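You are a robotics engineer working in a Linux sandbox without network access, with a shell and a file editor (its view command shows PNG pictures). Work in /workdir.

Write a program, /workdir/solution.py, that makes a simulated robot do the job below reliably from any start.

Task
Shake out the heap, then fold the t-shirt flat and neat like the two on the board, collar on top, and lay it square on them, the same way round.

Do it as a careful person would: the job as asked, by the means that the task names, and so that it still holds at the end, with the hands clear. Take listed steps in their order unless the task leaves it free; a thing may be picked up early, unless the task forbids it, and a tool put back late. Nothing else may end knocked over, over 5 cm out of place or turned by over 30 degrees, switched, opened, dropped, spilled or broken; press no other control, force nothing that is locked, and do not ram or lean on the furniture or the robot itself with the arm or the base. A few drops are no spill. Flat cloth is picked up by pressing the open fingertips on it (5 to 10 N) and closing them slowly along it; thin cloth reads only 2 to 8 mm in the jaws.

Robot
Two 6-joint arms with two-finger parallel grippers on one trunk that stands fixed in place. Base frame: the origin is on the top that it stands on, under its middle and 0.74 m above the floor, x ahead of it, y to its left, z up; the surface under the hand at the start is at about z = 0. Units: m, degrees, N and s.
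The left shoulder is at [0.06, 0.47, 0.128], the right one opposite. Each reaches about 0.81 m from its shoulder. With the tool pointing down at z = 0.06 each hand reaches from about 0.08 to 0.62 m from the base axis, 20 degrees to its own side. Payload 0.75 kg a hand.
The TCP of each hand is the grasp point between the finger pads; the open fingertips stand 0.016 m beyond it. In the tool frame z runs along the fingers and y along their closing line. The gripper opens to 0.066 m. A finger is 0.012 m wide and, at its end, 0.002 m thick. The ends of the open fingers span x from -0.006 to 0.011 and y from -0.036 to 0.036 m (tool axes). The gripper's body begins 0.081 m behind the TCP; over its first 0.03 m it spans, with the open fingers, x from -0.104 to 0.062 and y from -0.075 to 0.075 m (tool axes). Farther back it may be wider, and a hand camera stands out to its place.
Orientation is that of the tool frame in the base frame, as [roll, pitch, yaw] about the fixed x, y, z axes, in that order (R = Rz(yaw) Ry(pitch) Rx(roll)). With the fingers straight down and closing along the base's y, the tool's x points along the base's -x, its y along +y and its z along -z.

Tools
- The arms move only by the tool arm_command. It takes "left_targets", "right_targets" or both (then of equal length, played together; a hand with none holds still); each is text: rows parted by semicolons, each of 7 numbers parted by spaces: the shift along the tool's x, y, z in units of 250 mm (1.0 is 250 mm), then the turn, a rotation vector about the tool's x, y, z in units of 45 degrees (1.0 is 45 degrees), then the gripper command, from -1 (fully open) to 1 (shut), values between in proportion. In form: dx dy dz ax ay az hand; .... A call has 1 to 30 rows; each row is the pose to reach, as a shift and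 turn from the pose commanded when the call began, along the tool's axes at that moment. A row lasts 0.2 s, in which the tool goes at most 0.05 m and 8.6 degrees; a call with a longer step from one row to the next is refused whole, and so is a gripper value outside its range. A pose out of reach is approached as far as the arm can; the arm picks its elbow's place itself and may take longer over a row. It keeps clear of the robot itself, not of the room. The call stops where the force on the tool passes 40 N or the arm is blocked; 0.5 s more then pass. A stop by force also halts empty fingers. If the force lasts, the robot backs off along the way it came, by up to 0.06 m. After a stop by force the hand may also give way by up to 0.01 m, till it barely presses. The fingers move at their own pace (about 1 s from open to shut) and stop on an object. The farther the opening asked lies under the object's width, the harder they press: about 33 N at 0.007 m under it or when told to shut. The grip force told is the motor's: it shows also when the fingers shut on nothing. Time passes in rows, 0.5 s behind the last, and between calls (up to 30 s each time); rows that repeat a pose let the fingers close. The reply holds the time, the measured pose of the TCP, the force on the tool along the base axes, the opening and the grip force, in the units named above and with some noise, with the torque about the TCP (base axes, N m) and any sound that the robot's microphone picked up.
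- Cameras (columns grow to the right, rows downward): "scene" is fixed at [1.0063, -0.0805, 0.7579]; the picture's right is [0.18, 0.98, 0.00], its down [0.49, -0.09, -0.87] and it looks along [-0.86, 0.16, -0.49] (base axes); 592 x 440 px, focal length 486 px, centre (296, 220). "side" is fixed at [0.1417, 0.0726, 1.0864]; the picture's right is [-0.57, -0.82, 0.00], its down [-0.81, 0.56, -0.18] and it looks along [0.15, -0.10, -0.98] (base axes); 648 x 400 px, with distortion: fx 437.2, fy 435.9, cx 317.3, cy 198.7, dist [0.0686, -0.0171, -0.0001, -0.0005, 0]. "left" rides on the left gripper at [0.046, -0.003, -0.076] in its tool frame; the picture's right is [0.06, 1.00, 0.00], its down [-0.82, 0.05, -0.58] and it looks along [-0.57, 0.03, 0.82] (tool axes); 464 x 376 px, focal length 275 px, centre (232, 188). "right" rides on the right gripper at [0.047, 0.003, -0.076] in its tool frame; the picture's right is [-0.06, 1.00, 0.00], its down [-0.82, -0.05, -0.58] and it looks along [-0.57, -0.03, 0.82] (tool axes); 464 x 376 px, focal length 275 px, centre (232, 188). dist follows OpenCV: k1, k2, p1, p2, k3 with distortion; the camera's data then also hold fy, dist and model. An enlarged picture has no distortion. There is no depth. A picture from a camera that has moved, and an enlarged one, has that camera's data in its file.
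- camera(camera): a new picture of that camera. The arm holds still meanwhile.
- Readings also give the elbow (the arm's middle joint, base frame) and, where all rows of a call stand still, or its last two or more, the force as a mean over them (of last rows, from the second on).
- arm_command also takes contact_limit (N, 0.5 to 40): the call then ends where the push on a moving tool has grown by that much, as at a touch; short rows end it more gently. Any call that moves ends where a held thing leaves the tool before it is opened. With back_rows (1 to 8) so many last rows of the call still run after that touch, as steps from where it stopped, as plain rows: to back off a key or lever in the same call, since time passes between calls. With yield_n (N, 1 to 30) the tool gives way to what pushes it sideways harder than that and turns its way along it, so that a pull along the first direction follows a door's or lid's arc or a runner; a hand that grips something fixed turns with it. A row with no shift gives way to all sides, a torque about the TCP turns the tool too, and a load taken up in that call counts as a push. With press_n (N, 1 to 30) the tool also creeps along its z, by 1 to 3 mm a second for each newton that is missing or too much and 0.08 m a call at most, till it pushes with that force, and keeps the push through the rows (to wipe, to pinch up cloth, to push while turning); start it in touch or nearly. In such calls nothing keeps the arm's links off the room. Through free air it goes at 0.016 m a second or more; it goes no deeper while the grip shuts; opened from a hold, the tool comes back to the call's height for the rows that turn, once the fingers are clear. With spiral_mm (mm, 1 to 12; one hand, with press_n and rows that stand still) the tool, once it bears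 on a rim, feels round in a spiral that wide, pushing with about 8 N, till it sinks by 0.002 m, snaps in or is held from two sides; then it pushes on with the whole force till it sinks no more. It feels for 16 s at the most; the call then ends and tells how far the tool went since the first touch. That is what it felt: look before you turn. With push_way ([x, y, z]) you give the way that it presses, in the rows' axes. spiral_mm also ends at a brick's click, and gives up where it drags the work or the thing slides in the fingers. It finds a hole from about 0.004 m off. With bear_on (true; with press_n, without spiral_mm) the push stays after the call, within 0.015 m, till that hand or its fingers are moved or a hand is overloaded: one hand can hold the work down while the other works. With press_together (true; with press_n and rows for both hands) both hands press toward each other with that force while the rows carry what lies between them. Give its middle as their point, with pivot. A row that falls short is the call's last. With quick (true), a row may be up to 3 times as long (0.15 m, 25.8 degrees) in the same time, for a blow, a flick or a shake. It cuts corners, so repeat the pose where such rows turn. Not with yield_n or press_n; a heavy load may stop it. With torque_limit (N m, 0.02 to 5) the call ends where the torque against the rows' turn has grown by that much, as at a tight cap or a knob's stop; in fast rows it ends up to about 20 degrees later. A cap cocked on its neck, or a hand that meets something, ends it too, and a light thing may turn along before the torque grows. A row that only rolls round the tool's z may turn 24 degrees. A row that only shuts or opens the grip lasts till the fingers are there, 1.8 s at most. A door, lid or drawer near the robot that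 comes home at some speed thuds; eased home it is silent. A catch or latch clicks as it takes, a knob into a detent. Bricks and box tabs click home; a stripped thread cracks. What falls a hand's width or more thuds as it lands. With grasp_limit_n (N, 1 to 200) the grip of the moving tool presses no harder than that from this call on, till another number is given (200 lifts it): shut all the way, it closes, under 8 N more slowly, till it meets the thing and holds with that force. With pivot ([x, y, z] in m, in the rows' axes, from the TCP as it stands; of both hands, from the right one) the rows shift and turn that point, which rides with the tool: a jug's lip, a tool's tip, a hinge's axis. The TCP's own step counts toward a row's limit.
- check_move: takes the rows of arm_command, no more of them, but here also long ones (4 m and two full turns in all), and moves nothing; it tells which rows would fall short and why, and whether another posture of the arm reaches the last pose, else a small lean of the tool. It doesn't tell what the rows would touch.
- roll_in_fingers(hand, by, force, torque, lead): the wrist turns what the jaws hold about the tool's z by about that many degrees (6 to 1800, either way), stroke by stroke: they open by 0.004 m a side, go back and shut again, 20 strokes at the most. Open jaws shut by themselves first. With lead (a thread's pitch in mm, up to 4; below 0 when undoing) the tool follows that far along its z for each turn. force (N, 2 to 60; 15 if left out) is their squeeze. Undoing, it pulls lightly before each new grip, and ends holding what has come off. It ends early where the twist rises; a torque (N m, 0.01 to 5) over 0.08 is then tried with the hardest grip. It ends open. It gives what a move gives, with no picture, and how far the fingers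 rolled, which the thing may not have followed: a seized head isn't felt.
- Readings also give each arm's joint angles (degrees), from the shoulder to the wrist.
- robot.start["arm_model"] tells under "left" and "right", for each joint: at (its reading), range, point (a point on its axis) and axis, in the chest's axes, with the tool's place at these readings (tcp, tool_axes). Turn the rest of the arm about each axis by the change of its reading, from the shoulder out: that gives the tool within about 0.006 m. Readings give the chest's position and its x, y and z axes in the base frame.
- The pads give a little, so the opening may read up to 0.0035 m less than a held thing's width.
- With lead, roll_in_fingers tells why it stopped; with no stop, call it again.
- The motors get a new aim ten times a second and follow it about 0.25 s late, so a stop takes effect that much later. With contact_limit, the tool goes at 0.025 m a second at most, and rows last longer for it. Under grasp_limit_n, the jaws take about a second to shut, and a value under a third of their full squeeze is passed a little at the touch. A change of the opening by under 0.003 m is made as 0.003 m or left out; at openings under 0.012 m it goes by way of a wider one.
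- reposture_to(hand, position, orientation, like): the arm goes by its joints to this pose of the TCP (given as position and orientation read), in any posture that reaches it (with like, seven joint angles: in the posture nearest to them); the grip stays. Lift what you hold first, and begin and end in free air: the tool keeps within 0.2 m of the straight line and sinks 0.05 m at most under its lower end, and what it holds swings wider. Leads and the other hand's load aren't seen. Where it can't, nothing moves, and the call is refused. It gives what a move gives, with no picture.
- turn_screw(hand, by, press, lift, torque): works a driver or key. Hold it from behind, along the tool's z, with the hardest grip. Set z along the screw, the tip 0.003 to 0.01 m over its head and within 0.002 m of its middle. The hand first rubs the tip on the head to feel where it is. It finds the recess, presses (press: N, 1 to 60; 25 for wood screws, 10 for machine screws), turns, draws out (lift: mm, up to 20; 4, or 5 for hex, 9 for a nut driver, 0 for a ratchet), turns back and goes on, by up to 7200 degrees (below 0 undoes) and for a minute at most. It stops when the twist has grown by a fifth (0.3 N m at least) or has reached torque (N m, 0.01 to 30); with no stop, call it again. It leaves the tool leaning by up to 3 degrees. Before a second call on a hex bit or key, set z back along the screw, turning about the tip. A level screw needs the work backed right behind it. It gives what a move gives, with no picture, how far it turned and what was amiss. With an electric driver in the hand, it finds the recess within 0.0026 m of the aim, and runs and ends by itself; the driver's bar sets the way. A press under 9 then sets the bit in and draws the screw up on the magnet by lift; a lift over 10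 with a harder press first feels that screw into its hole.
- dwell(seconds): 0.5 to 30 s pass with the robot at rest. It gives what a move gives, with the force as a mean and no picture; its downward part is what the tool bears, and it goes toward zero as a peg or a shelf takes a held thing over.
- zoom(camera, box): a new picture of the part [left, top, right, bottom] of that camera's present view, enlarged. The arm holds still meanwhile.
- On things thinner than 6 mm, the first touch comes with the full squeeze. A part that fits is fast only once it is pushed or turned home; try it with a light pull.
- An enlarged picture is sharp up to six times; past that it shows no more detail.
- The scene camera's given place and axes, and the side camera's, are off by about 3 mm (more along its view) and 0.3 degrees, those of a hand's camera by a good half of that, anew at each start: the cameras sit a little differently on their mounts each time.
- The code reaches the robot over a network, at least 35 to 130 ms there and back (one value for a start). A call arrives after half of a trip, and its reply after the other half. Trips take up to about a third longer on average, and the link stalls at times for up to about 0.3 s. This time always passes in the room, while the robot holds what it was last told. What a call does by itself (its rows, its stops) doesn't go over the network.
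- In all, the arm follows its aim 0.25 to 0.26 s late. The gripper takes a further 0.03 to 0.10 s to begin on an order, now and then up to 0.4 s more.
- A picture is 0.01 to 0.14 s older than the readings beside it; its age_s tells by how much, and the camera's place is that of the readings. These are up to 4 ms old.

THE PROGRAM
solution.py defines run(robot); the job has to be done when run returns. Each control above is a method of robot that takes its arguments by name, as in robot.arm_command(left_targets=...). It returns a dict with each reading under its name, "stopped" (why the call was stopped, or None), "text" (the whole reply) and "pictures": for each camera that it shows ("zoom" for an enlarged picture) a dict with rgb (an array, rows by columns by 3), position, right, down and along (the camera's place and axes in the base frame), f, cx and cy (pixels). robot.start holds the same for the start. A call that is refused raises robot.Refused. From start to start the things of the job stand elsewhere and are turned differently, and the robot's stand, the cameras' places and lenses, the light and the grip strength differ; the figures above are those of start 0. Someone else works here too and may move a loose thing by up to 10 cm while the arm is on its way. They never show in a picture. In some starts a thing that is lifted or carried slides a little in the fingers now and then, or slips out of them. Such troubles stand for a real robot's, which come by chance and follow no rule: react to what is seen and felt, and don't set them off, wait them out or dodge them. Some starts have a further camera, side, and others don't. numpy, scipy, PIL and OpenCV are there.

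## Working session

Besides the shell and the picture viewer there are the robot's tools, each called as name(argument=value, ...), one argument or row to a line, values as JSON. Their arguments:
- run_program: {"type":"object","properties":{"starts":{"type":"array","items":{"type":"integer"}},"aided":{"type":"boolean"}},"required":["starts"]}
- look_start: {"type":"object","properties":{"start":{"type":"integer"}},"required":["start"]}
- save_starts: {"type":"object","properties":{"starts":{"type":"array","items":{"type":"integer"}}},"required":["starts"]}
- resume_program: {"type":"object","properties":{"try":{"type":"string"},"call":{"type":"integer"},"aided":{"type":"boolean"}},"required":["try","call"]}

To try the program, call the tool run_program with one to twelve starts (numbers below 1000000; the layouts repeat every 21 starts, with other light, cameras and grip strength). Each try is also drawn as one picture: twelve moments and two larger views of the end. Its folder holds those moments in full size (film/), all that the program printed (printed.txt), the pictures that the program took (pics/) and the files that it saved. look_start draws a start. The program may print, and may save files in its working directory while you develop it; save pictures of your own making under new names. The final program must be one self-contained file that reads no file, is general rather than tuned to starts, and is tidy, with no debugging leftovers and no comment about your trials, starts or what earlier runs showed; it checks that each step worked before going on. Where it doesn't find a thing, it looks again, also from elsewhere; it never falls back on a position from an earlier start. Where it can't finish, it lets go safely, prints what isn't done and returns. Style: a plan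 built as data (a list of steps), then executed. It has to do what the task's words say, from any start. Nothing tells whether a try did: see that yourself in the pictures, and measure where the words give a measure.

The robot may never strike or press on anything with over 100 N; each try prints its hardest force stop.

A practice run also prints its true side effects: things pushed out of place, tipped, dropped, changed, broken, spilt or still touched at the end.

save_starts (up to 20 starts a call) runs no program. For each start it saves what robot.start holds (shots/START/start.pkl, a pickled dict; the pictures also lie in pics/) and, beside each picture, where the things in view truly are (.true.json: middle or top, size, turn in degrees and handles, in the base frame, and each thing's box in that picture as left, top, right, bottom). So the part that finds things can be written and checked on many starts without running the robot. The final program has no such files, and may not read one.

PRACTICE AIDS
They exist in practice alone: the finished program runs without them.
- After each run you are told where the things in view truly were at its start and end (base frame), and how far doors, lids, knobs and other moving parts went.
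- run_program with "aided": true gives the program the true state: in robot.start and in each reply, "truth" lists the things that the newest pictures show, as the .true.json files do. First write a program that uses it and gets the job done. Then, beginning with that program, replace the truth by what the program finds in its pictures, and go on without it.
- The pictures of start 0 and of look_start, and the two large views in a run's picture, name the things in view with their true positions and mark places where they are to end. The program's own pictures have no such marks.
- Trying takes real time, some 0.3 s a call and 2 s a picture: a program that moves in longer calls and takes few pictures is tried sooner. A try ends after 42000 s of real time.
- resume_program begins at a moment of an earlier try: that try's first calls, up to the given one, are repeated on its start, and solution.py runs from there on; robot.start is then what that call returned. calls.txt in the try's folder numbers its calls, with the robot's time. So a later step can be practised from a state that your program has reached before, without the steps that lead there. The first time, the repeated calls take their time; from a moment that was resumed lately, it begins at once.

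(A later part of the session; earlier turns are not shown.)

```bash
cd /workdir; cat src/e_hands.py src/f_job.py
```

```text
PARK = {'left': pose((0.31, 0.52, 0.28), opening=JAWS), 'right': pose((0.27, -0.48, 0.28), opening=JAWS)}


def stop(places, speed=0.25, turn=0, point=(0, 0)):
    """A place for each hand on a route. The jaws turn by turn, and the fingers point that many degrees aside."""
    return dict(places=places, speed=speed, turn=turn, point=np.asarray(point))


def line_turn(before, after):
    """How far the line between the hands turns."""
    return wrap(bearing(np.subtract(after['left'], after['right'])) - bearing(np.subtract(before['left'], before['right'])))


class Hands:
    """Pinches, carries and lets go of cloth, in poses that keep clear of the robot and the room."""

    def __init__(self, arms, eyes):
        self.arms, self.eyes = arms, eyes

    def holding(self):
        return [hand for hand in HANDS if self.arms.holds(hand)]

    def check(self, hands):
        if not all(self.arms.holds(hand) for hand in hands):
            raise Trouble('the cloth slipped out')

    def cheapest(self, options):
        """Of each hand's poses with their costs, the cheapest with room to spare, and the cost."""
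        short = {}
        for hand, (poses, costs) in options.items():
            gap = clearance(hand, poses, self.arms.room)
            costs = costs + 60 * np.maximum(0.025 - gap, 0) + 1000 * (gap < 0)
            best = np.argsort(costs)[:24]
            short[hand] = poses[best], costs[best]
        picks = np.array(list(itertools.product(*(range(len(costs)) for _, costs in short.values()))))
        poses = {hand: short[hand][0][picks[:, i]] for i, hand in enumerate(short)}
        total = sum(short[hand][1][picks[:, i]] for i, hand in enumerate(short))
        if len(short) == 2:
            gap = gap_between(poses)
            total = total + 60 * np.maximum(0.04 - gap, 0) + 1000 * (gap < 0.012)
        if total.min() >= 1000:
            raise Trouble('there is no room for the hands')
        return {hand: poses[hand][total.argmin()] for hand in poses}, total.min()

    def pinches(self, targets, ends=None, turn=0, leeway=90, surface=0.0, kept=()):
        """Poses that pinch at each hand's (place, way of closing) and can go on, turning, to its end; and their cost."""
        options = {hand: (self.arms.aim[hand][None], np.zeros(1)) for hand in kept}
        for hand, (place, way) in targets.items():
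            twist, lean, flip = np.array(list(itertools.product(range(-leeway, leeway + 1, 15), range(-45, 46, 9), (0, 180)))).T
            closing = raised(heading(bearing(way) + twist + flip), 0)
            fingers = Rotation.from_rotvec(closing * lean[:, None], degrees=True).apply((0, 0, -1))
            poses = poses_from(hand, raised(place, surface + 0.004), np.stack([np.cross(closing, fingers), closing, fingers], -1), PINCH)
            later = poses[:, ROLL] - turn + (wrap(azimuth(hand, ends[hand]) - azimuth(hand, place)) if ends else 0)
            options[hand] = poses, abs(twist) / 35 + abs(lean) / 25 + (poses[:, ROLL] / 130) ** 2 + (later / 130) ** 4
        poses, cost = self.cheapest(options)
        return {hand: poses[hand] for hand in targets}, cost

    def pinch(self, poses, view):
        """Press the open fingertips on the cloth and shut them, once it is sure that the cloth still lies as in the view."""
        high, low = ({hand: changed(p, z=p[Z] + height) for hand, p in poses.items()} for height in (0.15, 0.035))
        self.arms.move(*self.release(poses), leg(high, 0.7, swing=True), leg(low, 0.4))
        if not self.holding() and self.eyes.has_moved(view, poses.values()):
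            raise Miss('the shirt was moved')
        down = {hand: changed(p, xy=2 * p[:2] - self.arms.measured(hand)[:2], z=p[Z] + 0.002) for hand, p in poses.items()}
        shut = {hand: changed(p, opening=0) for hand, p in down.items()}
        self.arms.move(leg(down, 0.12), leg(down, rows=3), leg(shut), press_n=7)
        if set(poses) - set(self.holding()):
            raise Miss('a pinch caught no cloth')

    def route(self, stops, start=None):
        """Legs through the stops, and their cost. The jaws of two hands turn with the line between them."""
        last, legs, total = dict(start or self.arms.aim), [], 0
        twisted = dict.fromkeys(HANDS, 0)
        tilt, share, twist = np.array(list(itertools.product(range(-50, 121, 10), (0, 0.5, 1), (0, -20, 20, -45, 45, -80, 80, -120, 120)))).T
        for places, speed, turn, point in (s.values() for s in stops):
            options, rolls = {}, {}
            for hand, place in places.items():
                lean, forward = Frame((0, 0), azimuth(hand, place)).local(point)
                rolls[hand] = last[hand][ROLL] - twisted[hand] + wrap(azimuth(hand, place) - azimuth(hand, last[hand])) - turn
                poses = changed(np.tile(pose(place), (len(tilt), 1)), tilt=tilt, lean=lean * share, roll=rolls[hand] + twist)
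                costs = abs(twist) / 30 + abs(tilt - last[hand][TILT]) / 90 + abs(lean) * (1 - share) / 35
                options[hand] = poses, costs + abs(tilt - forward - max(200 * place[Z] - 40, 0)) / 35
            poses, cost = self.cheapest(options)
            twisted.update({hand: poses[hand][ROLL] - rolls[hand] for hand in poses})
            legs.append(leg(poses, speed))
            last.update(poses)
            total += cost
        return legs, total

    def carry(self, stops):
        self.arms.move(*self.route(stops)[0])
        self.check(stops[0]['places'])

    def hoist(self, places, turn=0):
        """Lift the cloth, let it hang from the places, and shake it."""
        now = {hand: self.arms.aim[hand][:3] for hand in places}
        clear = {hand: raised(p[:2], max(p[Z], 0.16)) for hand, p in now.items()}
        half = {hand: (clear[hand] + places[hand]) / 2 for hand in places}
        for hand, place in half.items():
            place[:2] += heading(azimuth(hand, place)) * max(0.23 - distance(place[:2], SHOULDER[hand][:2]), 0)
        legs, _ = self.route([stop(clear, 0.35), stop(half, 0.5, turn / 2), stop(places, 0.5, turn / 2)])
        up = legs[-1]['poses']
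        down = {hand: changed(p, z=p[Z] - 0.12) for hand, p in up.items()}
        self.arms.move(*legs, *[leg(down, 0.7), leg(up, 0.7)] * 2)
        self.check(places)

    def release(self, hands):
        """Legs that open the jaws and rise out of the cloth."""
        here = {hand: changed(self.arms.aim[hand], opening=max(self.arms.aim[hand][OPENING], PINCH)) for hand in hands}
        legs = [leg(here)] if any(self.arms.aim[hand][OPENING] == 0 for hand in hands) else []
        if any(p[Z] < 0.15 for p in here.values()):
            legs.append(leg({hand: changed(p, z=p[Z] + 0.04) for hand, p in here.items()}, 0.2))
            legs.append(leg({hand: changed(p, z=max(p[Z] + 0.04, 0.17)) for hand, p in here.items()}, 0.6))
        return legs

    def park(self, hands=HANDS):
        """Let go and get out of the cameras' way."""
        if any(distance(self.arms.aim[hand][:3], PARK[hand][:3]) > 0.01 for hand in hands):
            self.arms.move(*self.release(hands), leg({hand: PARK[hand] for hand in hands}, 0.7, swing=True))


class Sites:
    """Finds the places on the table that leave the most room for each piece of work."""

    def __init__(self, eyes):
        self.room, self.sweep = eyes.room, eyes.sweep
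        self.off_robot = 4 * np.min([distance(GRID, 0) - MAST[0][2], *(distance(GRID, foot[:2]) - 0.08 for foot in SHOULDER.values())], 0)
        self.access = {hand: self.access_map(hand) for hand in HANDS}
        self.reach = {hand: 0.75 - distance(GRID, SHOULDER[hand][:2]) for hand in HANDS}
        self.middle = GRID.reshape(-1, 2)[np.min([self.room, *self.access.values()], 0).argmax()]

    def access_map(self, hand):
        """How deep each place lies in the part of the table where the hand can pinch."""
        places = raised(GRID[3::6, 3::6].reshape(-1, 2), 0.005)
        good = np.zeros(len(places), bool)
        for tilt, roll in ((0, 0), (0, 90), (20, 0), (40, 0)):
            good |= clearance(hand, np.hstack([places, np.tile((tilt, 0, roll, 0), (len(places), 1))]), [(self.room, CLUTTER)]) > 0
        return 3 * depth_in(np.kron(good.reshape(CELLS // 6, -1), np.ones((6, 6))) > 0)

    def roomiest(self, needs, angles, reach):
        """The frame that best meets needs of (map, local places, least depth), and the margin that is left."""
        def rate(place):
            margins = [lookup(field, place(points)).min(1) - least for field, points, least in needs]
            return -0.01 * np.log(np.exp(np.divide(margins, -0.01).clip(-50, 50)).sum(0))

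        frame, _ = best_frame(rate, self.middle, angles, reach, 0.025)
        return best_frame(rate, frame.origin, frame.angle + np.arange(-6, 7, 3), 0.02, 0.005)

    @functools.cache
    def lane(self, hand, length):
        """Where one hand can trail that length of cloth along the table. It ends at the origin, and t runs to the tail."""
        tail = lattice(0.06, 0.09, 0.045) + (0, length - 0.02)
        return self.roomiest([(self.room, np.vstack([tail, lattice(0.05, 0.1, 0.05) + (0, 0.18)]), 0), (self.room, (0, 0), 0.03),
                              (self.access[hand], (0, 0), 0), (self.reach[hand], (0, length), 0.02),
                              (self.access[other(hand)], tail, 0)], range(-70, 1, 10) if hand == 'left' else range(40, 111, 10), 0.4)[0]

    def landing(self, width):
        """Where both hands can draw the shirt out. They end on either side of the origin, and t runs to the tail."""
        corner = (0.24 if width < 0.33 else 0.15, 0.28)
        needs = [(self.off_robot, lattice(width / 2, 0.1, 0.02) + (0, 0.1), 0), (self.sweep, lattice(0.16, 0.15, 0.05) + (0, 0.2), -0.025),
                 (self.sweep, np.add(corner, [(0, 0), (0, 0.12)]), 0.01), (self.room, (-0.11, 0.28), -0.01),
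                 (self.access['right'], corner, 0), (self.access['left'], corner, 0)]
        for hand, s in zip(HANDS, (-width / 2, width / 2)):
            needs += [(self.access[hand], (s, 0), 0), (self.room, (s, 0), 0), (self.reach[hand], (s, 0.36), 0.02),
                      (-3 * self.reach[hand], lattice(0.01, 0.15, 0.05) + (s, 0.2), -3 * 0.58)]
        return self.roomiest(needs, range(5, 46, 10), 0.25)[0]

    def berths(self):
        """Where the shirt can lie and be folded, its hem toward the left arm and its near side at s > 0; and the margins."""
        swept = np.vstack([lattice(0.17, 0.215, 0.04) - (0.06, 0), lattice(0.04, 0.08, 0.04) + (-0.28, 0.11)])
        needs = [(self.room, lattice(0.1, 0.215, 0.035), -0.005), (self.sweep, swept, -0.025), (self.off_robot, swept, 0),
                 (self.room, [(-0.15, -0.2), (-0.245, 0.12)], 0.005),
                 (self.access['left'], [(-0.15, -0.2), (0.14, -0.2), (0, -0.21)], 0.01), (self.reach['left'], [(-0.26, -0.2), (0, 0.14)], 0),
                 (self.access['right'], [(-0.245, 0.12), (0.12, 0.12), (0, -0.21)], 0), (self.reach['right'], (-0.22, 0.12), 0.04)]
        return [self.roomiest(needs, [angle], 0.2) for angle in range(-78, -41, 6)]
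HALF_WIDTH, LENGTH = 0.1, 0.236  # where the folds are made
GATHER, LEAD, SLACK = 0.012, 0.55, 0.08
HEAP_TOP, HEAP_AREA = 0.09, 0.05
HEM_END, LEAN_FOLD = -1, 35
SIDE_GRIPS = {'left': np.array([0.152, -0.205]), 'right': np.array([0.245, 0.12])}


def require(condition, complaint):
    if not condition:
        raise Trouble(complaint)


def cheapest_of(plan, choices, complaint='there is no way to take hold of the shirt'):
    """Of the choices that can be planned, the plan that costs least. A plan begins with its cost."""
    plans = []
    for choice in choices:
        with contextlib.suppress(Trouble):
            plans.append(plan(*choice))
    require(plans, complaint)
    return min(plans, key=lambda plan: plan[0])


def fold_stops(frame, starts, ends, base):
    """Stops that carry each hand's grip over a fold, from its start to its end in the frame."""
    def places(share, height):
        return {hand: raised(frame.place(start + (ends[hand] - start) * share), base + height * distance(ends[hand], start) / 2)
                for hand, start in starts.items()}

    back = LEAN_FOLD * unit(sum(starts.values()) - sum(ends.values())) @ frame.axes
    return [stop(places(0.12, 0.35), 0.15), stop(places(0.5, 0.85), 0.2, point=back / 2),
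            stop(places(0.85, 0.35), 0.2, point=back), stop(places(1, 0), 0.12, point=back)]


def near_ends(berth, grips):
    """Where the hands end when they draw the shirt into its berth by the grips on its near side."""
    rises = {hand: s - grips['left'][0] + 0.035 for hand, (s, _) in grips.items()}
    return {hand: raised(berth.place((s - 0.37 * rises[hand], t)), rises[hand]) for hand, (s, t) in grips.items()}


def near_fold(shirt, grips):
    """Stops that fold the held side over the body."""
    starts, ends = ({hand: np.array([HALF_WIDTH + way * (s - GATHER - HALF_WIDTH), t]) for hand, (s, t) in grips.items()} for way in (1, -1))
    return fold_stops(shirt, starts, ends, 0.012)[1:]


class Job:
    """The steps of the job. Each checks its result and raises Trouble if it falls short."""

    def __init__(self, robot):
        self.arms = Arms(robot)
        self.eyes = Eyes(robot, self.arms)
        self.hands = Hands(self.arms, self.eyes)
        self.tried = []

    def look(self, height=0.005):
        self.hands.park()
        self.view = self.eyes.look(height)
        return self.view

    def fold_plan(self, frame, starts, ends, base):
        """The cost, the pinches and the stops of a fold."""
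        way = (sum(ends.values()) - sum(starts.values())) @ frame.axes
        poses, cost = self.hands.pinches({hand: (frame.place(start), way) for hand, start in starts.items()},
                                         {hand: frame.place(end) for hand, end in ends.items()})
        stops = fold_stops(frame, starts, ends, base)
        return cost + self.hands.route(stops, poses)[1] / 3, poses, stops

    def far_plan(self, shirt, grips):
        return self.fold_plan(shirt, grips, {hand: np.array([-2 * (HALF_WIDTH + GATHER) - s, t]) for hand, (s, t) in grips.items()}, 0.012)

    def across_plan(self, strip, size):
        def plan(side):
            start = HEM_END * (size[1] / 2 - INSET)
            starts, ends = ({hand: np.array([s * side * (size[0] / 2 - 0.028), t]) for hand, s in zip(HANDS, (-1, 1))}
                            for t in (start, 2 * HEM_END * (LENGTH - size[1] / 2 + GATHER) - start))
            return self.fold_plan(strip, starts, ends, 0.025)

        return cheapest_of(plan, [(-1,), (1,)])

    def rehearse(self, berth, margin):
        """What it costs to make all the folds at a berth."""
        cost = self.hands.route([stop(near_ends(berth, SIDE_GRIPS)), *near_fold(berth, SIDE_GRIPS)], PARK)[1] / 3
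        cost += self.far_plan(berth, {hand: grip * (-1, 1) for hand, grip in SIDE_GRIPS.items()})[0]
        return cost + self.across_plan(berth, (2 * HALF_WIDTH, COLLAR - HEM))[0] - 400 * margin, berth

    def survey(self):
        self.hands.park()
        self.eyes.survey()
        self.sites = Sites(self.eyes)
        _, self.berth = cheapest_of(self.rehearse, self.sites.berths(), 'there is no room to fold the shirt')

    def pick_up(self):
        """Take a heap by its top. Take a shirt that lies lower, or a heap that was missed, by a corner."""
        def plan(hand, tip, surface):
            poses, cost = self.hands.pinches({hand: (tip.grip, tip.inward)}, surface=surface)
            tries = sum(distance(place, tip.grip) < 0.04 for place in self.tried)
            return cost / 10 - tip.boldness + tries + distance(tip.grip, SHOULDER[hand][:2]), poses, tip

        if len(self.tried) % 3 == 0 and area(self.look(HEAP_TOP / 2).cloth) < HEAP_AREA:
            top = GRID.reshape(-1, 2)[depth_in(self.view.cloth).argmax()]
            choices = itertools.product(HANDS, [Tip(top, (0, 0))], [HEAP_TOP])
        else:
            choices = itertools.product(HANDS, tips(self.look()), [0])
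        _, poses, tip = cheapest_of(plan, choices)
        self.tried.append(tip.grip)
        self.hands.pinch(poses, self.view)

    def trail(self, length):
        """Shake the shirt in one hand and trail it along the table. It hangs about that long."""
        self.hands.park([other(self.holder)])
        self.tail = lane = self.sites.lane(self.holder, length)
        self.hands.hoist({self.holder: raised(lane.place((0, length - 0.1)), length + 0.13)})
        self.hands.carry([stop({self.holder: raised(lane.place((0, length)), length + 0.03)}, 0.4),
                          stop({self.holder: raised(lane.origin, 0.07)}, 0.3)])
        self.view = self.eyes.look()

    def shake_out(self):
        """Pick the shirt up, unless it still hangs from a hand, and shake it; then shake it by the corner that hung lowest."""
        if not any(self.arms.aim[hand][Z] > 0.12 for hand in self.hands.holding()):
            self.pick_up()
        self.holder = self.hands.holding()[0]
        self.trail(0.33 if len(self.tried) == 1 else 0.46)
        self.regrip(self.holder)
        self.trail(0.48)

    def regrip(self, keeper):
        """Take the corner that trails farthest, at best while the keeper holds on."""
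        def plan(kept, tip):
            free, held, far = other(kept), self.arms.aim[kept][:2], self.tail.local(tip.place)[1]
            require(far > 0.08 and distance(tip.grip, held) > 0.15 and lookup(self.eyes.room, tip.grip) > 0, 'no corner trails')
            turn = wrap(125 - bearing(tip.grip - held) + 180 * (free == 'right'))
            poses, cost = self.hands.pinches({free: (tip.grip, tip.inward)}, turn=turn, kept=[kept])
            return cost / 20 - tip.boldness - 2 * far + 0.3 * (kept != keeper), free, poses

        _, self.holder, poses = cheapest_of(plan, itertools.product(self.hands.holding(), tips(self.view)))
        self.hands.pinch(poses, self.view)

    def lay(self, ends, way, drop, slack=0.0):
        """Hang the shirt from both hands, shake it, and draw it onto the table, where it trails the ends in the given way.
        It hangs that far down. With slack, the hands come down on their ends from that height, which draws its tail nearer."""
        low = min(end[Z] for end in ends.values())

        def places(height, out):
            def at(aside, ahead):
                return {hand: end + raised(Frame((0, 0), bearing(way)).place((aside, ahead + LEAD * (end[Z] - low))), height - low)
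                        for hand, end in ends.items()}

            for aside, ahead in sorted(lattice(0.1, 0.3, 0.01), key=lambda shift: abs(shift) @ (2, 1)):
                there = at(aside, out + ahead)
                if all(distance(there[hand], SHOULDER[hand]) < 0.77 and distance(there[hand][:2], SHOULDER[hand][:2]) > 0.23 for hand in HANDS):
                    return there
            raise Trouble('there is no room to hang the shirt')

        hanging = places(0.49, 0.25)
        self.hands.hoist(hanging, line_turn({hand: self.arms.aim[hand][:2] for hand in HANDS}, {hand: hanging[hand][:2] for hand in HANDS}))
        above = {hand: end + (0, 0, slack) for hand, end in ends.items()}
        self.hands.carry([stop(places(drop + 0.06, 0.42), 0.35), stop(places(drop, 0.4), 0.2), stop(above, 0.25), stop(ends, 0.2)])
        self.view = self.eyes.look()

    def landing(self, width):
        """The place where both hands draw the shirt out, and their ends."""
        frame = self.sites.landing(width)
        return frame, {hand: raised(frame.place((s, 0)), 0.03) for hand, s in zip(HANDS, (-width / 2, width / 2))}

    def draw_out(self, by_hem=False):
        """Lay the shirt from both hands. Tells whether it then lies open."""
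        self.tail, ends = self.landing(min(distance(self.arms.aim['left'][:3], self.arms.aim['right'][:3]), 0.52))
        self.lay(ends, self.tail.axes[1], 0.38, SLACK)
        self.unseen, self.folded = self.tail.local(GRID)[..., 1] < 0.01, False
        self.shirt = Shirt(self.view, Frame(self.tail.place((0, 0.16)), self.tail.angle) if by_hem else None, self.unseen)
        return self.shirt.is_open()

    def spread(self):
        """Change grips, corner by corner, till the shirt lies open."""
        for kept in ('left', 'left', 'right', 'left', 'right'):
            self.regrip(kept)
            if self.draw_out():
                return
        raise Trouble('the shirt does not open')

    def hold_plan(self, shirt, side, by_sleeve):
        """The cost and the pinches of taking a hem corner with the left hand, and its sleeve or the other hem corner with the right."""
        corners = {'left': shirt.hem_corner(side), 'right': shirt.sleeve_tip(side) if by_sleeve else shirt.hem_corner(-side)}
        require(all(lookup(self.eyes.room, tip.grip) > 0 for tip in corners.values()), 'those corners cannot be taken')
        places = {hand: tip.grip for hand, tip in corners.items()}
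        s, t = shirt.local(places['right']) * (side, 1)
        grips = {'left': SIDE_GRIPS['left'], 'right': (SIDE_GRIPS['right'][0] if lookup(grown(self.unseen, 0.06), places['right']) else s, t)}
        ends = near_ends(self.berth, grips) if by_sleeve else self.landing(distance(*places.values()))[1]
        turn = line_turn(places, {hand: end[:2] for hand, end in ends.items()})
        require(abs(turn) < 135, 'the arms would cross')
        poses, cost = self.hands.pinches({hand: (place, shirt.axes[1 - by_sleeve]) for hand, place in places.items()}, ends, turn)
        ends_face_up = shirt.face_up == ((side > 0) == by_sleeve)
        return cost + 10 * ends_face_up + 25 * (not by_sleeve), poses, grips if by_sleeve else None

    def fold_first_side(self):
        """Take the shirt edge by edge till it lies face down in its berth, and fold the held side in."""
        choices = list(itertools.product((-1, 1), (True, False)))
        for turn in range(5):
            self.shirt = shirt = Shirt(self.look(), self.shirt, self.unseen)
            require(shirt.is_open(), 'the shirt does not lie open')
            if self.folded and not shirt.face_up and shirt.edge[:, 0].max() < HALF_WIDTH + 0.035:
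                return
            _, poses, grips = cheapest_of(functools.partial(self.hold_plan, shirt), [(-1, True)] if self.folded else choices)
            self.hands.pinch(poses, self.view)
            if grips:
                self.lay(near_ends(self.berth, grips), -self.berth.axes[0], 0.34)
                self.unseen, self.folded = self.berth.local(GRID)[..., 0] > 0.05, True
                self.shirt = shirt = Shirt(self.view, self.berth, self.unseen)
                self.hands.carry(near_fold(shirt, {hand: (s, shirt.local(self.arms.aim[hand][:2])[1]) for hand, (s, _) in grips.items()}))
            else:
                self.draw_out(by_hem=True)
                choices = [(-1, True), (1, True)]
        raise Trouble('the shirt does not come to lie face down')

    def fold_second_side(self):
        shirt = Shirt(self.look(), self.shirt, self.unseen)
        corners = {'left': shirt.hem_corner(-1), 'right': shirt.sleeve_tip(-1)}
        _, poses, stops = self.far_plan(shirt, {hand: shirt.local(tip.grip) for hand, tip in corners.items()})
        self.hands.pinch(poses, self.view)
        self.hands.carry(stops)
        self.bundle, self.size, jutting = box(self.look().cloth, shirt.angle)
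        require(abs(self.size[0] - FOLDED[0]) < 0.022 and jutting[0] < 0.02, 'the sides are not folded in neatly')

    def fold_across(self):
        """Fold the hem up to the shoulders."""
        self.bundle, self.size, _ = box(self.look().cloth, self.bundle.angle)
        _, poses, stops = self.across_plan(self.bundle, self.size)
        self.hands.pinch(poses, self.view)
        self.hands.carry(stops)
        self.bundle, self.size, jutting = box(self.look().cloth, self.bundle.angle + 180 * (HEM_END > 0))
        require(abs(self.size - FOLDED).max() < 0.022 and jutting.max() < 0.02, 'the shirt is not folded square')

    def glimpse(self, place, back, height, aside=0):
        """Look at a place with the left hand's camera, from nearer its shoulder."""
        spot = Frame(place, azimuth('left', place)).place((aside, -back))
        there = {'left': pose(raised(spot, height), tilt=-8, opening=JAWS)}
        self.arms.move(leg(there, 0.5, swing=True), leg(there, rows=2))
        return Glimpse(self.eyes.sight('left', PILE_TOP - 0.005), self.eyes.tint, self.arms.measured('left')[:3], place)

    def find_pile(self):
        """Find the pile with the left hand's camera, first where the fixed cameras saw other cloth."""
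        guesses = sorted((GRID[blob].mean(0) for blob in blobs(self.eyes.elsewhere & grown(self.eyes.top, 0.1), 0.004)), key=np.linalg.norm)
        guesses = [place for place in guesses if distance(place, SHOULDER['left'][:2]) < 0.65][:1]
        for guess in guesses + [SHOULDER['left'][:2] + 0.45 * heading(angle) for angle in (-135, -165, -110)]:
            with contextlib.suppress(Trouble):
                middle = self.glimpse(guess, 0.2, 0.27).middle
                views = ((0.2, 0.27, 0.08), (0.2, 0.27, -0.08), (0.15, 0.12, 0))
                self.note_pile(fit_pile([self.glimpse(middle, *view) for view in views])[0])
                return self.hands.park()
        raise Trouble('the pile is not found')

    def note_pile(self, pile):
        self.pile = pile
        low = (abs(pile.local(GRID)) < FOLDED / 2 + 0.09).all(-1)
        self.arms.room = [(self.eyes.room, PILE_TOP), (depth_in(self.eyes.table | low), CLUTTER)]

    def stack(self):
        """Take the folded shirt by its fold, turn it over and lay it on the pile, collar first."""
        pile, (bundle, (_, length), _) = self.pile, box(self.look().cloth, self.bundle.angle)
        edge = INSET - length / 2
        swing = azimuth('left', pile.origin) - azimuth('left', bundle.origin)
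        turn = swing + wrap(pile.angle + 180 * (HEM_END < 0) - bundle.angle - swing)
        poses, _ = self.hands.pinches({'left': (bundle.place((0, edge)), bundle.axes[1])}, {'left': pile.origin}, turn, leeway=0)
        self.hands.pinch(poses, self.view)
        high = PILE_TOP + length + 0.02
        first, last = bundle.place((0, edge + 0.6 * length)), pile.place((0, length / 2 + 0.05))
        shoulder = SHOULDER['left'][:2]
        angles = np.linspace(azimuth('left', first), azimuth('left', last), 5)
        arc = shoulder + heading(angles) * np.array([0, 0.29, 0.29, 0.29, distance(last, shoulder)])[:, None]
        stops = [stop({'left': raised(first, high - 0.04)}, 0.2)]
        stops += [stop({'left': raised(place, high)}, 0.2, turn / 4) for place in arc[1:]]
        stops += [stop({'left': raised(last, high - 0.06)}, 0.1),
                  stop({'left': raised(pile.place((0, edge + GATHER)), PILE_TOP + 0.02)}, 0.12)]
        self.hands.carry(stops)
        self.hands.park()


# The steps: what each does, how, and the step to go back to if it goes wrong.
PLAN = [('look the table over', Job.survey, 0),
        ('shake out the heap', Job.shake_out, 1),
        ('spread the shirt', Job.spread, 1),
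        ('fold one side in', Job.fold_first_side, 1),
        ('fold the other side in', Job.fold_second_side, 1),
        ('fold the shirt across', Job.fold_across, 1),
        ('find the pile', Job.find_pile, 6),
        ('lay the shirt on the pile', Job.stack, 1)]
SETBACKS = 14


def run(robot):
    job, index, setbacks = Job(robot), 0, 0
    while index < len(PLAN) and setbacks <= SETBACKS:
        name, step, fallback = PLAN[index]
        try:
            step(job)
            index += 1
        except Trouble as trouble:
            print(f'Could not {name}: {trouble}.')
            setbacks += 1
            if not isinstance(trouble, Miss) or step is Job.spread:
                index = fallback
    with contextlib.suppress(Trouble):
        job.hands.park()
    print('Not done: ' + ', '.join(name for name, *_ in PLAN[index:]) + '.' if index < len(PLAN) else 'Done.')
```

```bash
cd /workdir; cat dev/shim.py dev/build.py; cat sim/h.py sim/whole.py
```

```text
# ---- development shim
import json, sys, time, traceback
_run, _LOG, _T0 = run, open('log.txt', 'w'), time.time()
def say(*a): print(*a, file=_LOG, flush=True)
def r3(v, n=3): return np.round(np.asarray(v, float), n).tolist()
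class TimeUp(BaseException): pass
class Logged:
    def __init__(s, robot):
        s.r, s.start, s.Refused, s.n, s.cpu, s.t, s.last = robot, robot.start, robot.Refused, 0, time.process_time(), 0, robot.start
    def __getattr__(s, name):
        def call(**k):
            if time.time() - _T0 > CAP * 60 and not FINISHING[0]: raise TimeUp()
            cpu = time.process_time() - s.cpu; s.n += 1
            try: r = getattr(s.r, name)(**k)
            except s.Refused as e: s.n -= 1; say('REFUSED', name, e); raise
            finally: s.cpu = time.process_time()
            s.t = r.get('time_s', s.t); s.last = r
            where = '/'.join(f.name for f in traceback.extract_stack()[:-1] if f.name not in ('run', 'call', 'send', 'move', '<module>', 'w', '<listcomp>', 'co2'))
            where = where.split('/')[-3:]
            o = f"[{s.n} t={s.t:.1f} w={time.time()-_T0:.0f} cpu={cpu:.2f}] {name} {'/'.join(where)} " + ' '.join(f'{a}={v.count(";")+1 if a.endswith("targets") else v}' for a, v in k.items())
            if r.get('stopped'): o += f" STOP={r['stopped']}"
            for h in HANDS:
                if h + '_targets' in k:
                    o += f"\n     {h[0]} p={r[h+'_position']} o={r[h+'_orientation']} F={r[h+'_contact_force']} op={r[h+'_opening']} gf={r[h+'_grip_force']} q={[round(q) for q in r[h+'_joint angles']]}"
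            if name == 'arm_command':
                extra = [l for l in r['text'].splitlines() if not l.startswith(('left_', 'right_', 'time_s', 'chest')) and l.strip()]
                if extra: o += '\n     TEXT ' + ' | '.join(extra)[:400]
            say(o)
            for t in r.get('truth') or []:
                if t['name'].endswith('t-shirt') and 'own_corners' in t and (name != 'camera' or k['camera'] != 'side'):
                    say('     TRUTH', json.dumps({a: t.get(a) for a in ('own_corners', 'neck', 'top_z', 'lies_open')}))
            return r
        return call
FINISHING = [False]
def run(robot):
    G = globals()
    c = robot.start['pictures']['scene']['position'] if 'scene' in robot.start.get('pictures', {}) else (0, 0)
    V = VARIANTS.get((round(float(c[0]), 3), round(float(c[1]), 3)), {}); G.update(V); say('variant', V); print('variant', V)
    R = Logged(robot)
    for t in robot.start.get('truth') or []: say('START', t)
    def snap():
        if SNAP: R.camera(camera='scene')
    def after(cls, name, fn):
        old = getattr(cls, name)
        def w(self, *a, **k):
            o = old(self, *a, **k); fn(self, o, *a); return o
        setattr(cls, name, w)
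    def sent(self, o, rows, options):
        for h, p in rows.items(): say(f'     {h[0]} aim={r3(p[-1,:3])} {r3(p[-1,3:6],0)} got={r3(self.measured(h)[:3])} {r3(self.measured(h)[3:6],0)}')
    after(Arms, 'send', sent)
    after(Hands, 'hoist', lambda *a: snap())
    after(Hands, 'carry', lambda self, o, *a: snap() if sys._getframe(2).f_code.co_name not in ('lay', 'trail') else 0)
    after(Shirt, '__init__', lambda s, o, *a: say(f'  SHIRT n={R.n} o={r3(s.origin)} a={s.angle:.1f} up={s.face_up} sure={s.sure:.2f} shown={s.shown:.2f} lack={s.lacking:.2f} cov={s.covered:.2f} stray={s.stray:.2f} open={s.is_open()} smax={s.edge[:,0].max():.3f}'))
    after(Job, 'survey', lambda s, o: say(f'  BERTH {r3(s.berth.origin)} {s.berth.angle}'))
    after(Job, 'note_pile', lambda s, o, p: say(f'  PILE {r3(p.origin)} {p.angle:.1f}'))
    bx = G['box']
    def box2(*a):
        o = bx(*a); say(f'  BOX n={R.n} o={r3(o[0].origin)} a={o[0].angle:.1f} size={r3(o[1])} jut={r3(o[2])}'); return o
    G['box'] = box2
    req = G['require']
    def soft(c, m):
        if not c and sys._getframe(1).f_code.co_name in SOFT: say('  SOFT', m); print('soft:', m)
        else: req(c, m)
    G['require'] = soft
    def staged(name, fn):
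        def w(job):
            say(f'== {name} t={R.t:.0f} n={R.n}')
            try: fn(job)
            except Trouble as e:
                say('  TROUBLE', e, '/'.join(f'{f.name}:{f.lineno}' for f in traceback.extract_tb(e.__traceback__)[1:])); print(f't={R.t:.0f} n={R.n}', end=' '); snap(); raise
        return w
    for i, (name, fn, *rest) in enumerate(PLAN):
        w = staged(name, fn); setattr(Job, fn.__name__, staged(name, getattr(Job, fn.__name__))); PLAN[i] = (name, getattr(Job, fn.__name__), *rest)
    try: _run(R)
    except TimeUp: print('TIME UP'); say('TIME UP')
    except Exception: say(traceback.format_exc()); print(traceback.format_exc()[-600:])
    FINISHING[0] = True
    for cam in robot.start['pictures']:
        if cam in ('side', 'scene'): R.camera(camera=cam)
    print(f't={R.t:.0f} calls={R.n} wall={(time.time()-_T0)/60:.0f} min')
"""python dev/build.py final | dev CAP=.. SOFT=.. [start:K=V,K=V ...]"""
import sys,os,pickle
src='\n\n\n'.join(open('/workdir/src/'+f).read().strip('\n') for f in sorted(os.listdir('/workdir/src')) if f.endswith('.py'))+'\n'
if sys.argv[1]!='final':
    o=dict(CAP=150,SOFT=(),SNAP=True); V={}
    for a in sys.argv[2:]:
        if a.split(':')[0].isdigit():
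            n,v=a.split(':',1); c=pickle.load(open(f'/workdir/shots/{n}/start.pkl','rb'))['pictures']['scene']['position']
            V[round(float(c[0]),3),round(float(c[1]),3)]=eval(f'dict({v})')
        else: k,v=a.split('=',1); o[k]=eval(v)
    src+=open('/workdir/dev/shim.py').read()+''.join(f'{k} = {v!r}\n' for k,v in o.items())+f'VARIANTS = {V!r}\n'
open('/workdir/solution.py','w').write(src); compile(src,'solution.py','exec'); print(len(src.splitlines()),'lines')
"""stand-in harness: python h.py FIRST LAST state start:seed ... [K=V ...]"""
import sys,os,time,traceback,pickle
os.environ['OPENBLAS_NUM_THREADS']='1'
sys.path[:0]=['/workdir/sim','/workdir/tmp']
import numpy as np,cv2
cv2.setNumThreads(1)
from fake import Fake
from util import tile
def build(over={}):
    G={}
    for f in sorted(os.listdir('/workdir/src')):
        if f.endswith('.py'): exec(compile(open('/workdir/src/'+f).read(),f,'exec'),G)
    G.update(over); return G
def play(start,seed,state,first,last,over={},cl={},film=False,strict=False):
    G=build(over); par=dict(bend=.008,comp=.12); par.update(cl)
    r=Fake(start,seed,None,film=film,**par); job=G['Job'](r); ims=[]; log=[]
    def snap(tag,c=(.15,.08),w=.8):
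        a=r.top(c,w,over.get('PX',200)).copy(); cv2.putText(a,f'{start}:{seed} {tag} {r.t:.0f}',(2,11),0,.38,(255,255,0),1); ims.append(a)
    if not strict:
        req=G['require']
        def soft(c,m):
            if not c and sys._getframe(1).f_code.co_name.startswith('fold'): log.append('!'+m)
            else: req(c,m)
        G['require']=soft
    co=G['cheapest_of']
    def co2(plan,choices,*m):
        why=[]
        def p2(*c):
            try: o=plan(*c); why.append(round(float(o[0]),1)); return o
            except G['Trouble'] as e: why.append(str(e)[:22]); raise
        try: return co(p2,choices,*m)
        finally:
            if over.get('WHY') : log.append(why)
    G['cheapest_of']=co2
    ch=G['Hands'].cheapest
    def ch2(self,options):
        try: return ch(self,options)
        except G['Trouble']:
            if over.get('WHY'): log.append({h:(p[0,:3].round(2).tolist(),round(float(G['clearance'](h,p,self.arms.room).max()),3),round(float(abs(p[:,5]).min()))) for h,(p,c) in options.items()})
            raise
    G['Hands'].cheapest=ch2
    lay=G['Job'].lay
    def lay2(self,*a): lay(self,*a); snap('lay')
    si=G['Shirt'].__init__
    def si2(self,*a):
        si(self,*a)
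        if ims:
            im=ims[-1]; n=im.shape[0]; P=lambda p:(np.array([.08-p[:,1],.15-p[:,0]]).T*n/.8+n/2).astype('i4')
            for sg in(-1,1): cv2.polylines(im,[P(self.place(G[k]*(sg,1))) for k in('BODY','SLEEVE')],False,(0,255,0) if self.is_open() else (0,160,255),1)
            cv2.putText(im,f'{self.shown:.2f} {self.lacking:.2f} {self.covered:.2f} {self.stray:.2f}',(2,n-4-(12 if a[1] is not None else 0)),0,.38,(255,255,0),1)
    G['Shirt'].__init__=si2
    G['Job'].lay=lay2
    tr=G['Job'].trail
    def tr2(self,*a): tr(self,*a); snap('trail')
    G['Job'].trail=tr2
    ok=True
    try:
        job.survey(); log.clear(); log.append((job.berth.origin.round(2).tolist(),int(job.berth.angle))) if over.get('WHY') else 0
        if state is not None:
            state(r.c,job)
            for i in range(30): r.c.step()
            if first>1: job.view=job.eyes.look(); job.unseen=job.view.cloth&False; job.folded=False; job.shirt=G['Shirt'](job.view,None,job.unseen)
        if last>=7:
            if over.get('TRUEPILE',1): job.note_pile(G['Frame'](r.pile[:2]-r.A['left']['off'][:2],r.pyaw+90))
            else: job.find_pile(); log.append(f"pile err {np.round((job.pile.origin-r.pile[:2]+r.A['left']['off'][:2])*1000)} {G['wrap'](job.pile.angle-r.pyaw-90):.1f}")
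        t0=r.t
        for i in range(first,last+1):
            name,fn,_=G['PLAN'][i]
            if i!=6: fn(job)
            if i==6: continue
            if i==7: snap('end',r.pile[:2],.45); log.append(str(r.score()))
            elif i>2: snap(name[:14])
            if i in(4,5): log.append(f'size {job.size.round(3)}')
    except G['Trouble'] as e:
        ok=False; log.append('TROUBLE '+str(e)+' @'+'/'.join(f'{f.name}:{f.lineno}' for f in traceback.extract_tb(e.__traceback__)[1:])); snap('trouble')
    return dict(ok=ok,log=log,ims=ims,r=r,job=job,G=G)
def parse(av):
    over={};cl={};jobs=[]
    for a in av:
        if '=' in a:
            k,v=a.split('='); (cl if k in('bend','mu','mug','th','shear','comp','slip','side','ghost') else over)[k]=eval(v)
        else: jobs.append(tuple(map(int,a.split(':'))))
    return over,cl,jobs
def one(a):
    (start,seed),first,last,mode,over,cl=a; t0=time.time(); rg=np.random.RandomState(seed)
    def flat(c,job):
        ang=[125,-55,35,215][seed%4]+rg.uniform(-8,8); c.flat([(.19,.16),(.19,.16),(.22,.2),(.16,.15)][seed%4],ang,up=bool(seed//4%2))
    try: o=play(start,seed,flat if mode=='flat' else None,first,last,over,cl,film=over.get('FILM',0))
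    except Exception: return f'{start}:{seed} CRASH '+traceback.format_exc(),[],[]
    r=o['r']; return f"{start}:{seed} t={r.t:.0f} awake={r.awake:.0f} calls={r.calls} wall={time.time()-t0:.0f} {o['log']} {r.notes[:5]}",o['ims'],[a for t,a in r.film or []]
if __name__=='__main__':
    from multiprocessing import Pool
    first,last,mode=int(sys.argv[1]),int(sys.argv[2]),sys.argv[3]; over,cl,jobs=parse(sys.argv[4:])
    with Pool(2) as p: res=p.map(one,[(j,first,last,mode,over,cl) for j in jobs],1)
    n=max(max(len(x[1]) for x in res),1); ims=[]
    for t,a,f in res: print(t); ims+=a+[np.zeros((1,1,3),'u1')]*(n-len(a))
    if n<=3: n*=2
    cv2.imwrite('/workdir/tmp/'+over.get('OUT','o')+'.png',tile(ims,n)[...,::-1])
    if res[0][2]: cv2.imwrite('/workdir/tmp/f.png',tile(res[0][2][:63],9)[...,::-1])
import sys,os
os.environ['OPENBLAS_NUM_THREADS']='1'
sys.path[:0]=['/workdir/sim','/workdir/tmp']
from fake import Fake
import numpy as np
os.chdir('/workdir/tmp'); G={}; exec(compile(open('/workdir/solution.py').read(),'solution.py','exec'),G)
G['HEAP_TOP']=.035; G['SETBACKS']=3
r=Fake(int(sys.argv[1]),int(sys.argv[2]),None,ghost=2,bend=.008,comp=.12); G['run'](r); print(r.notes,r.score())
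```

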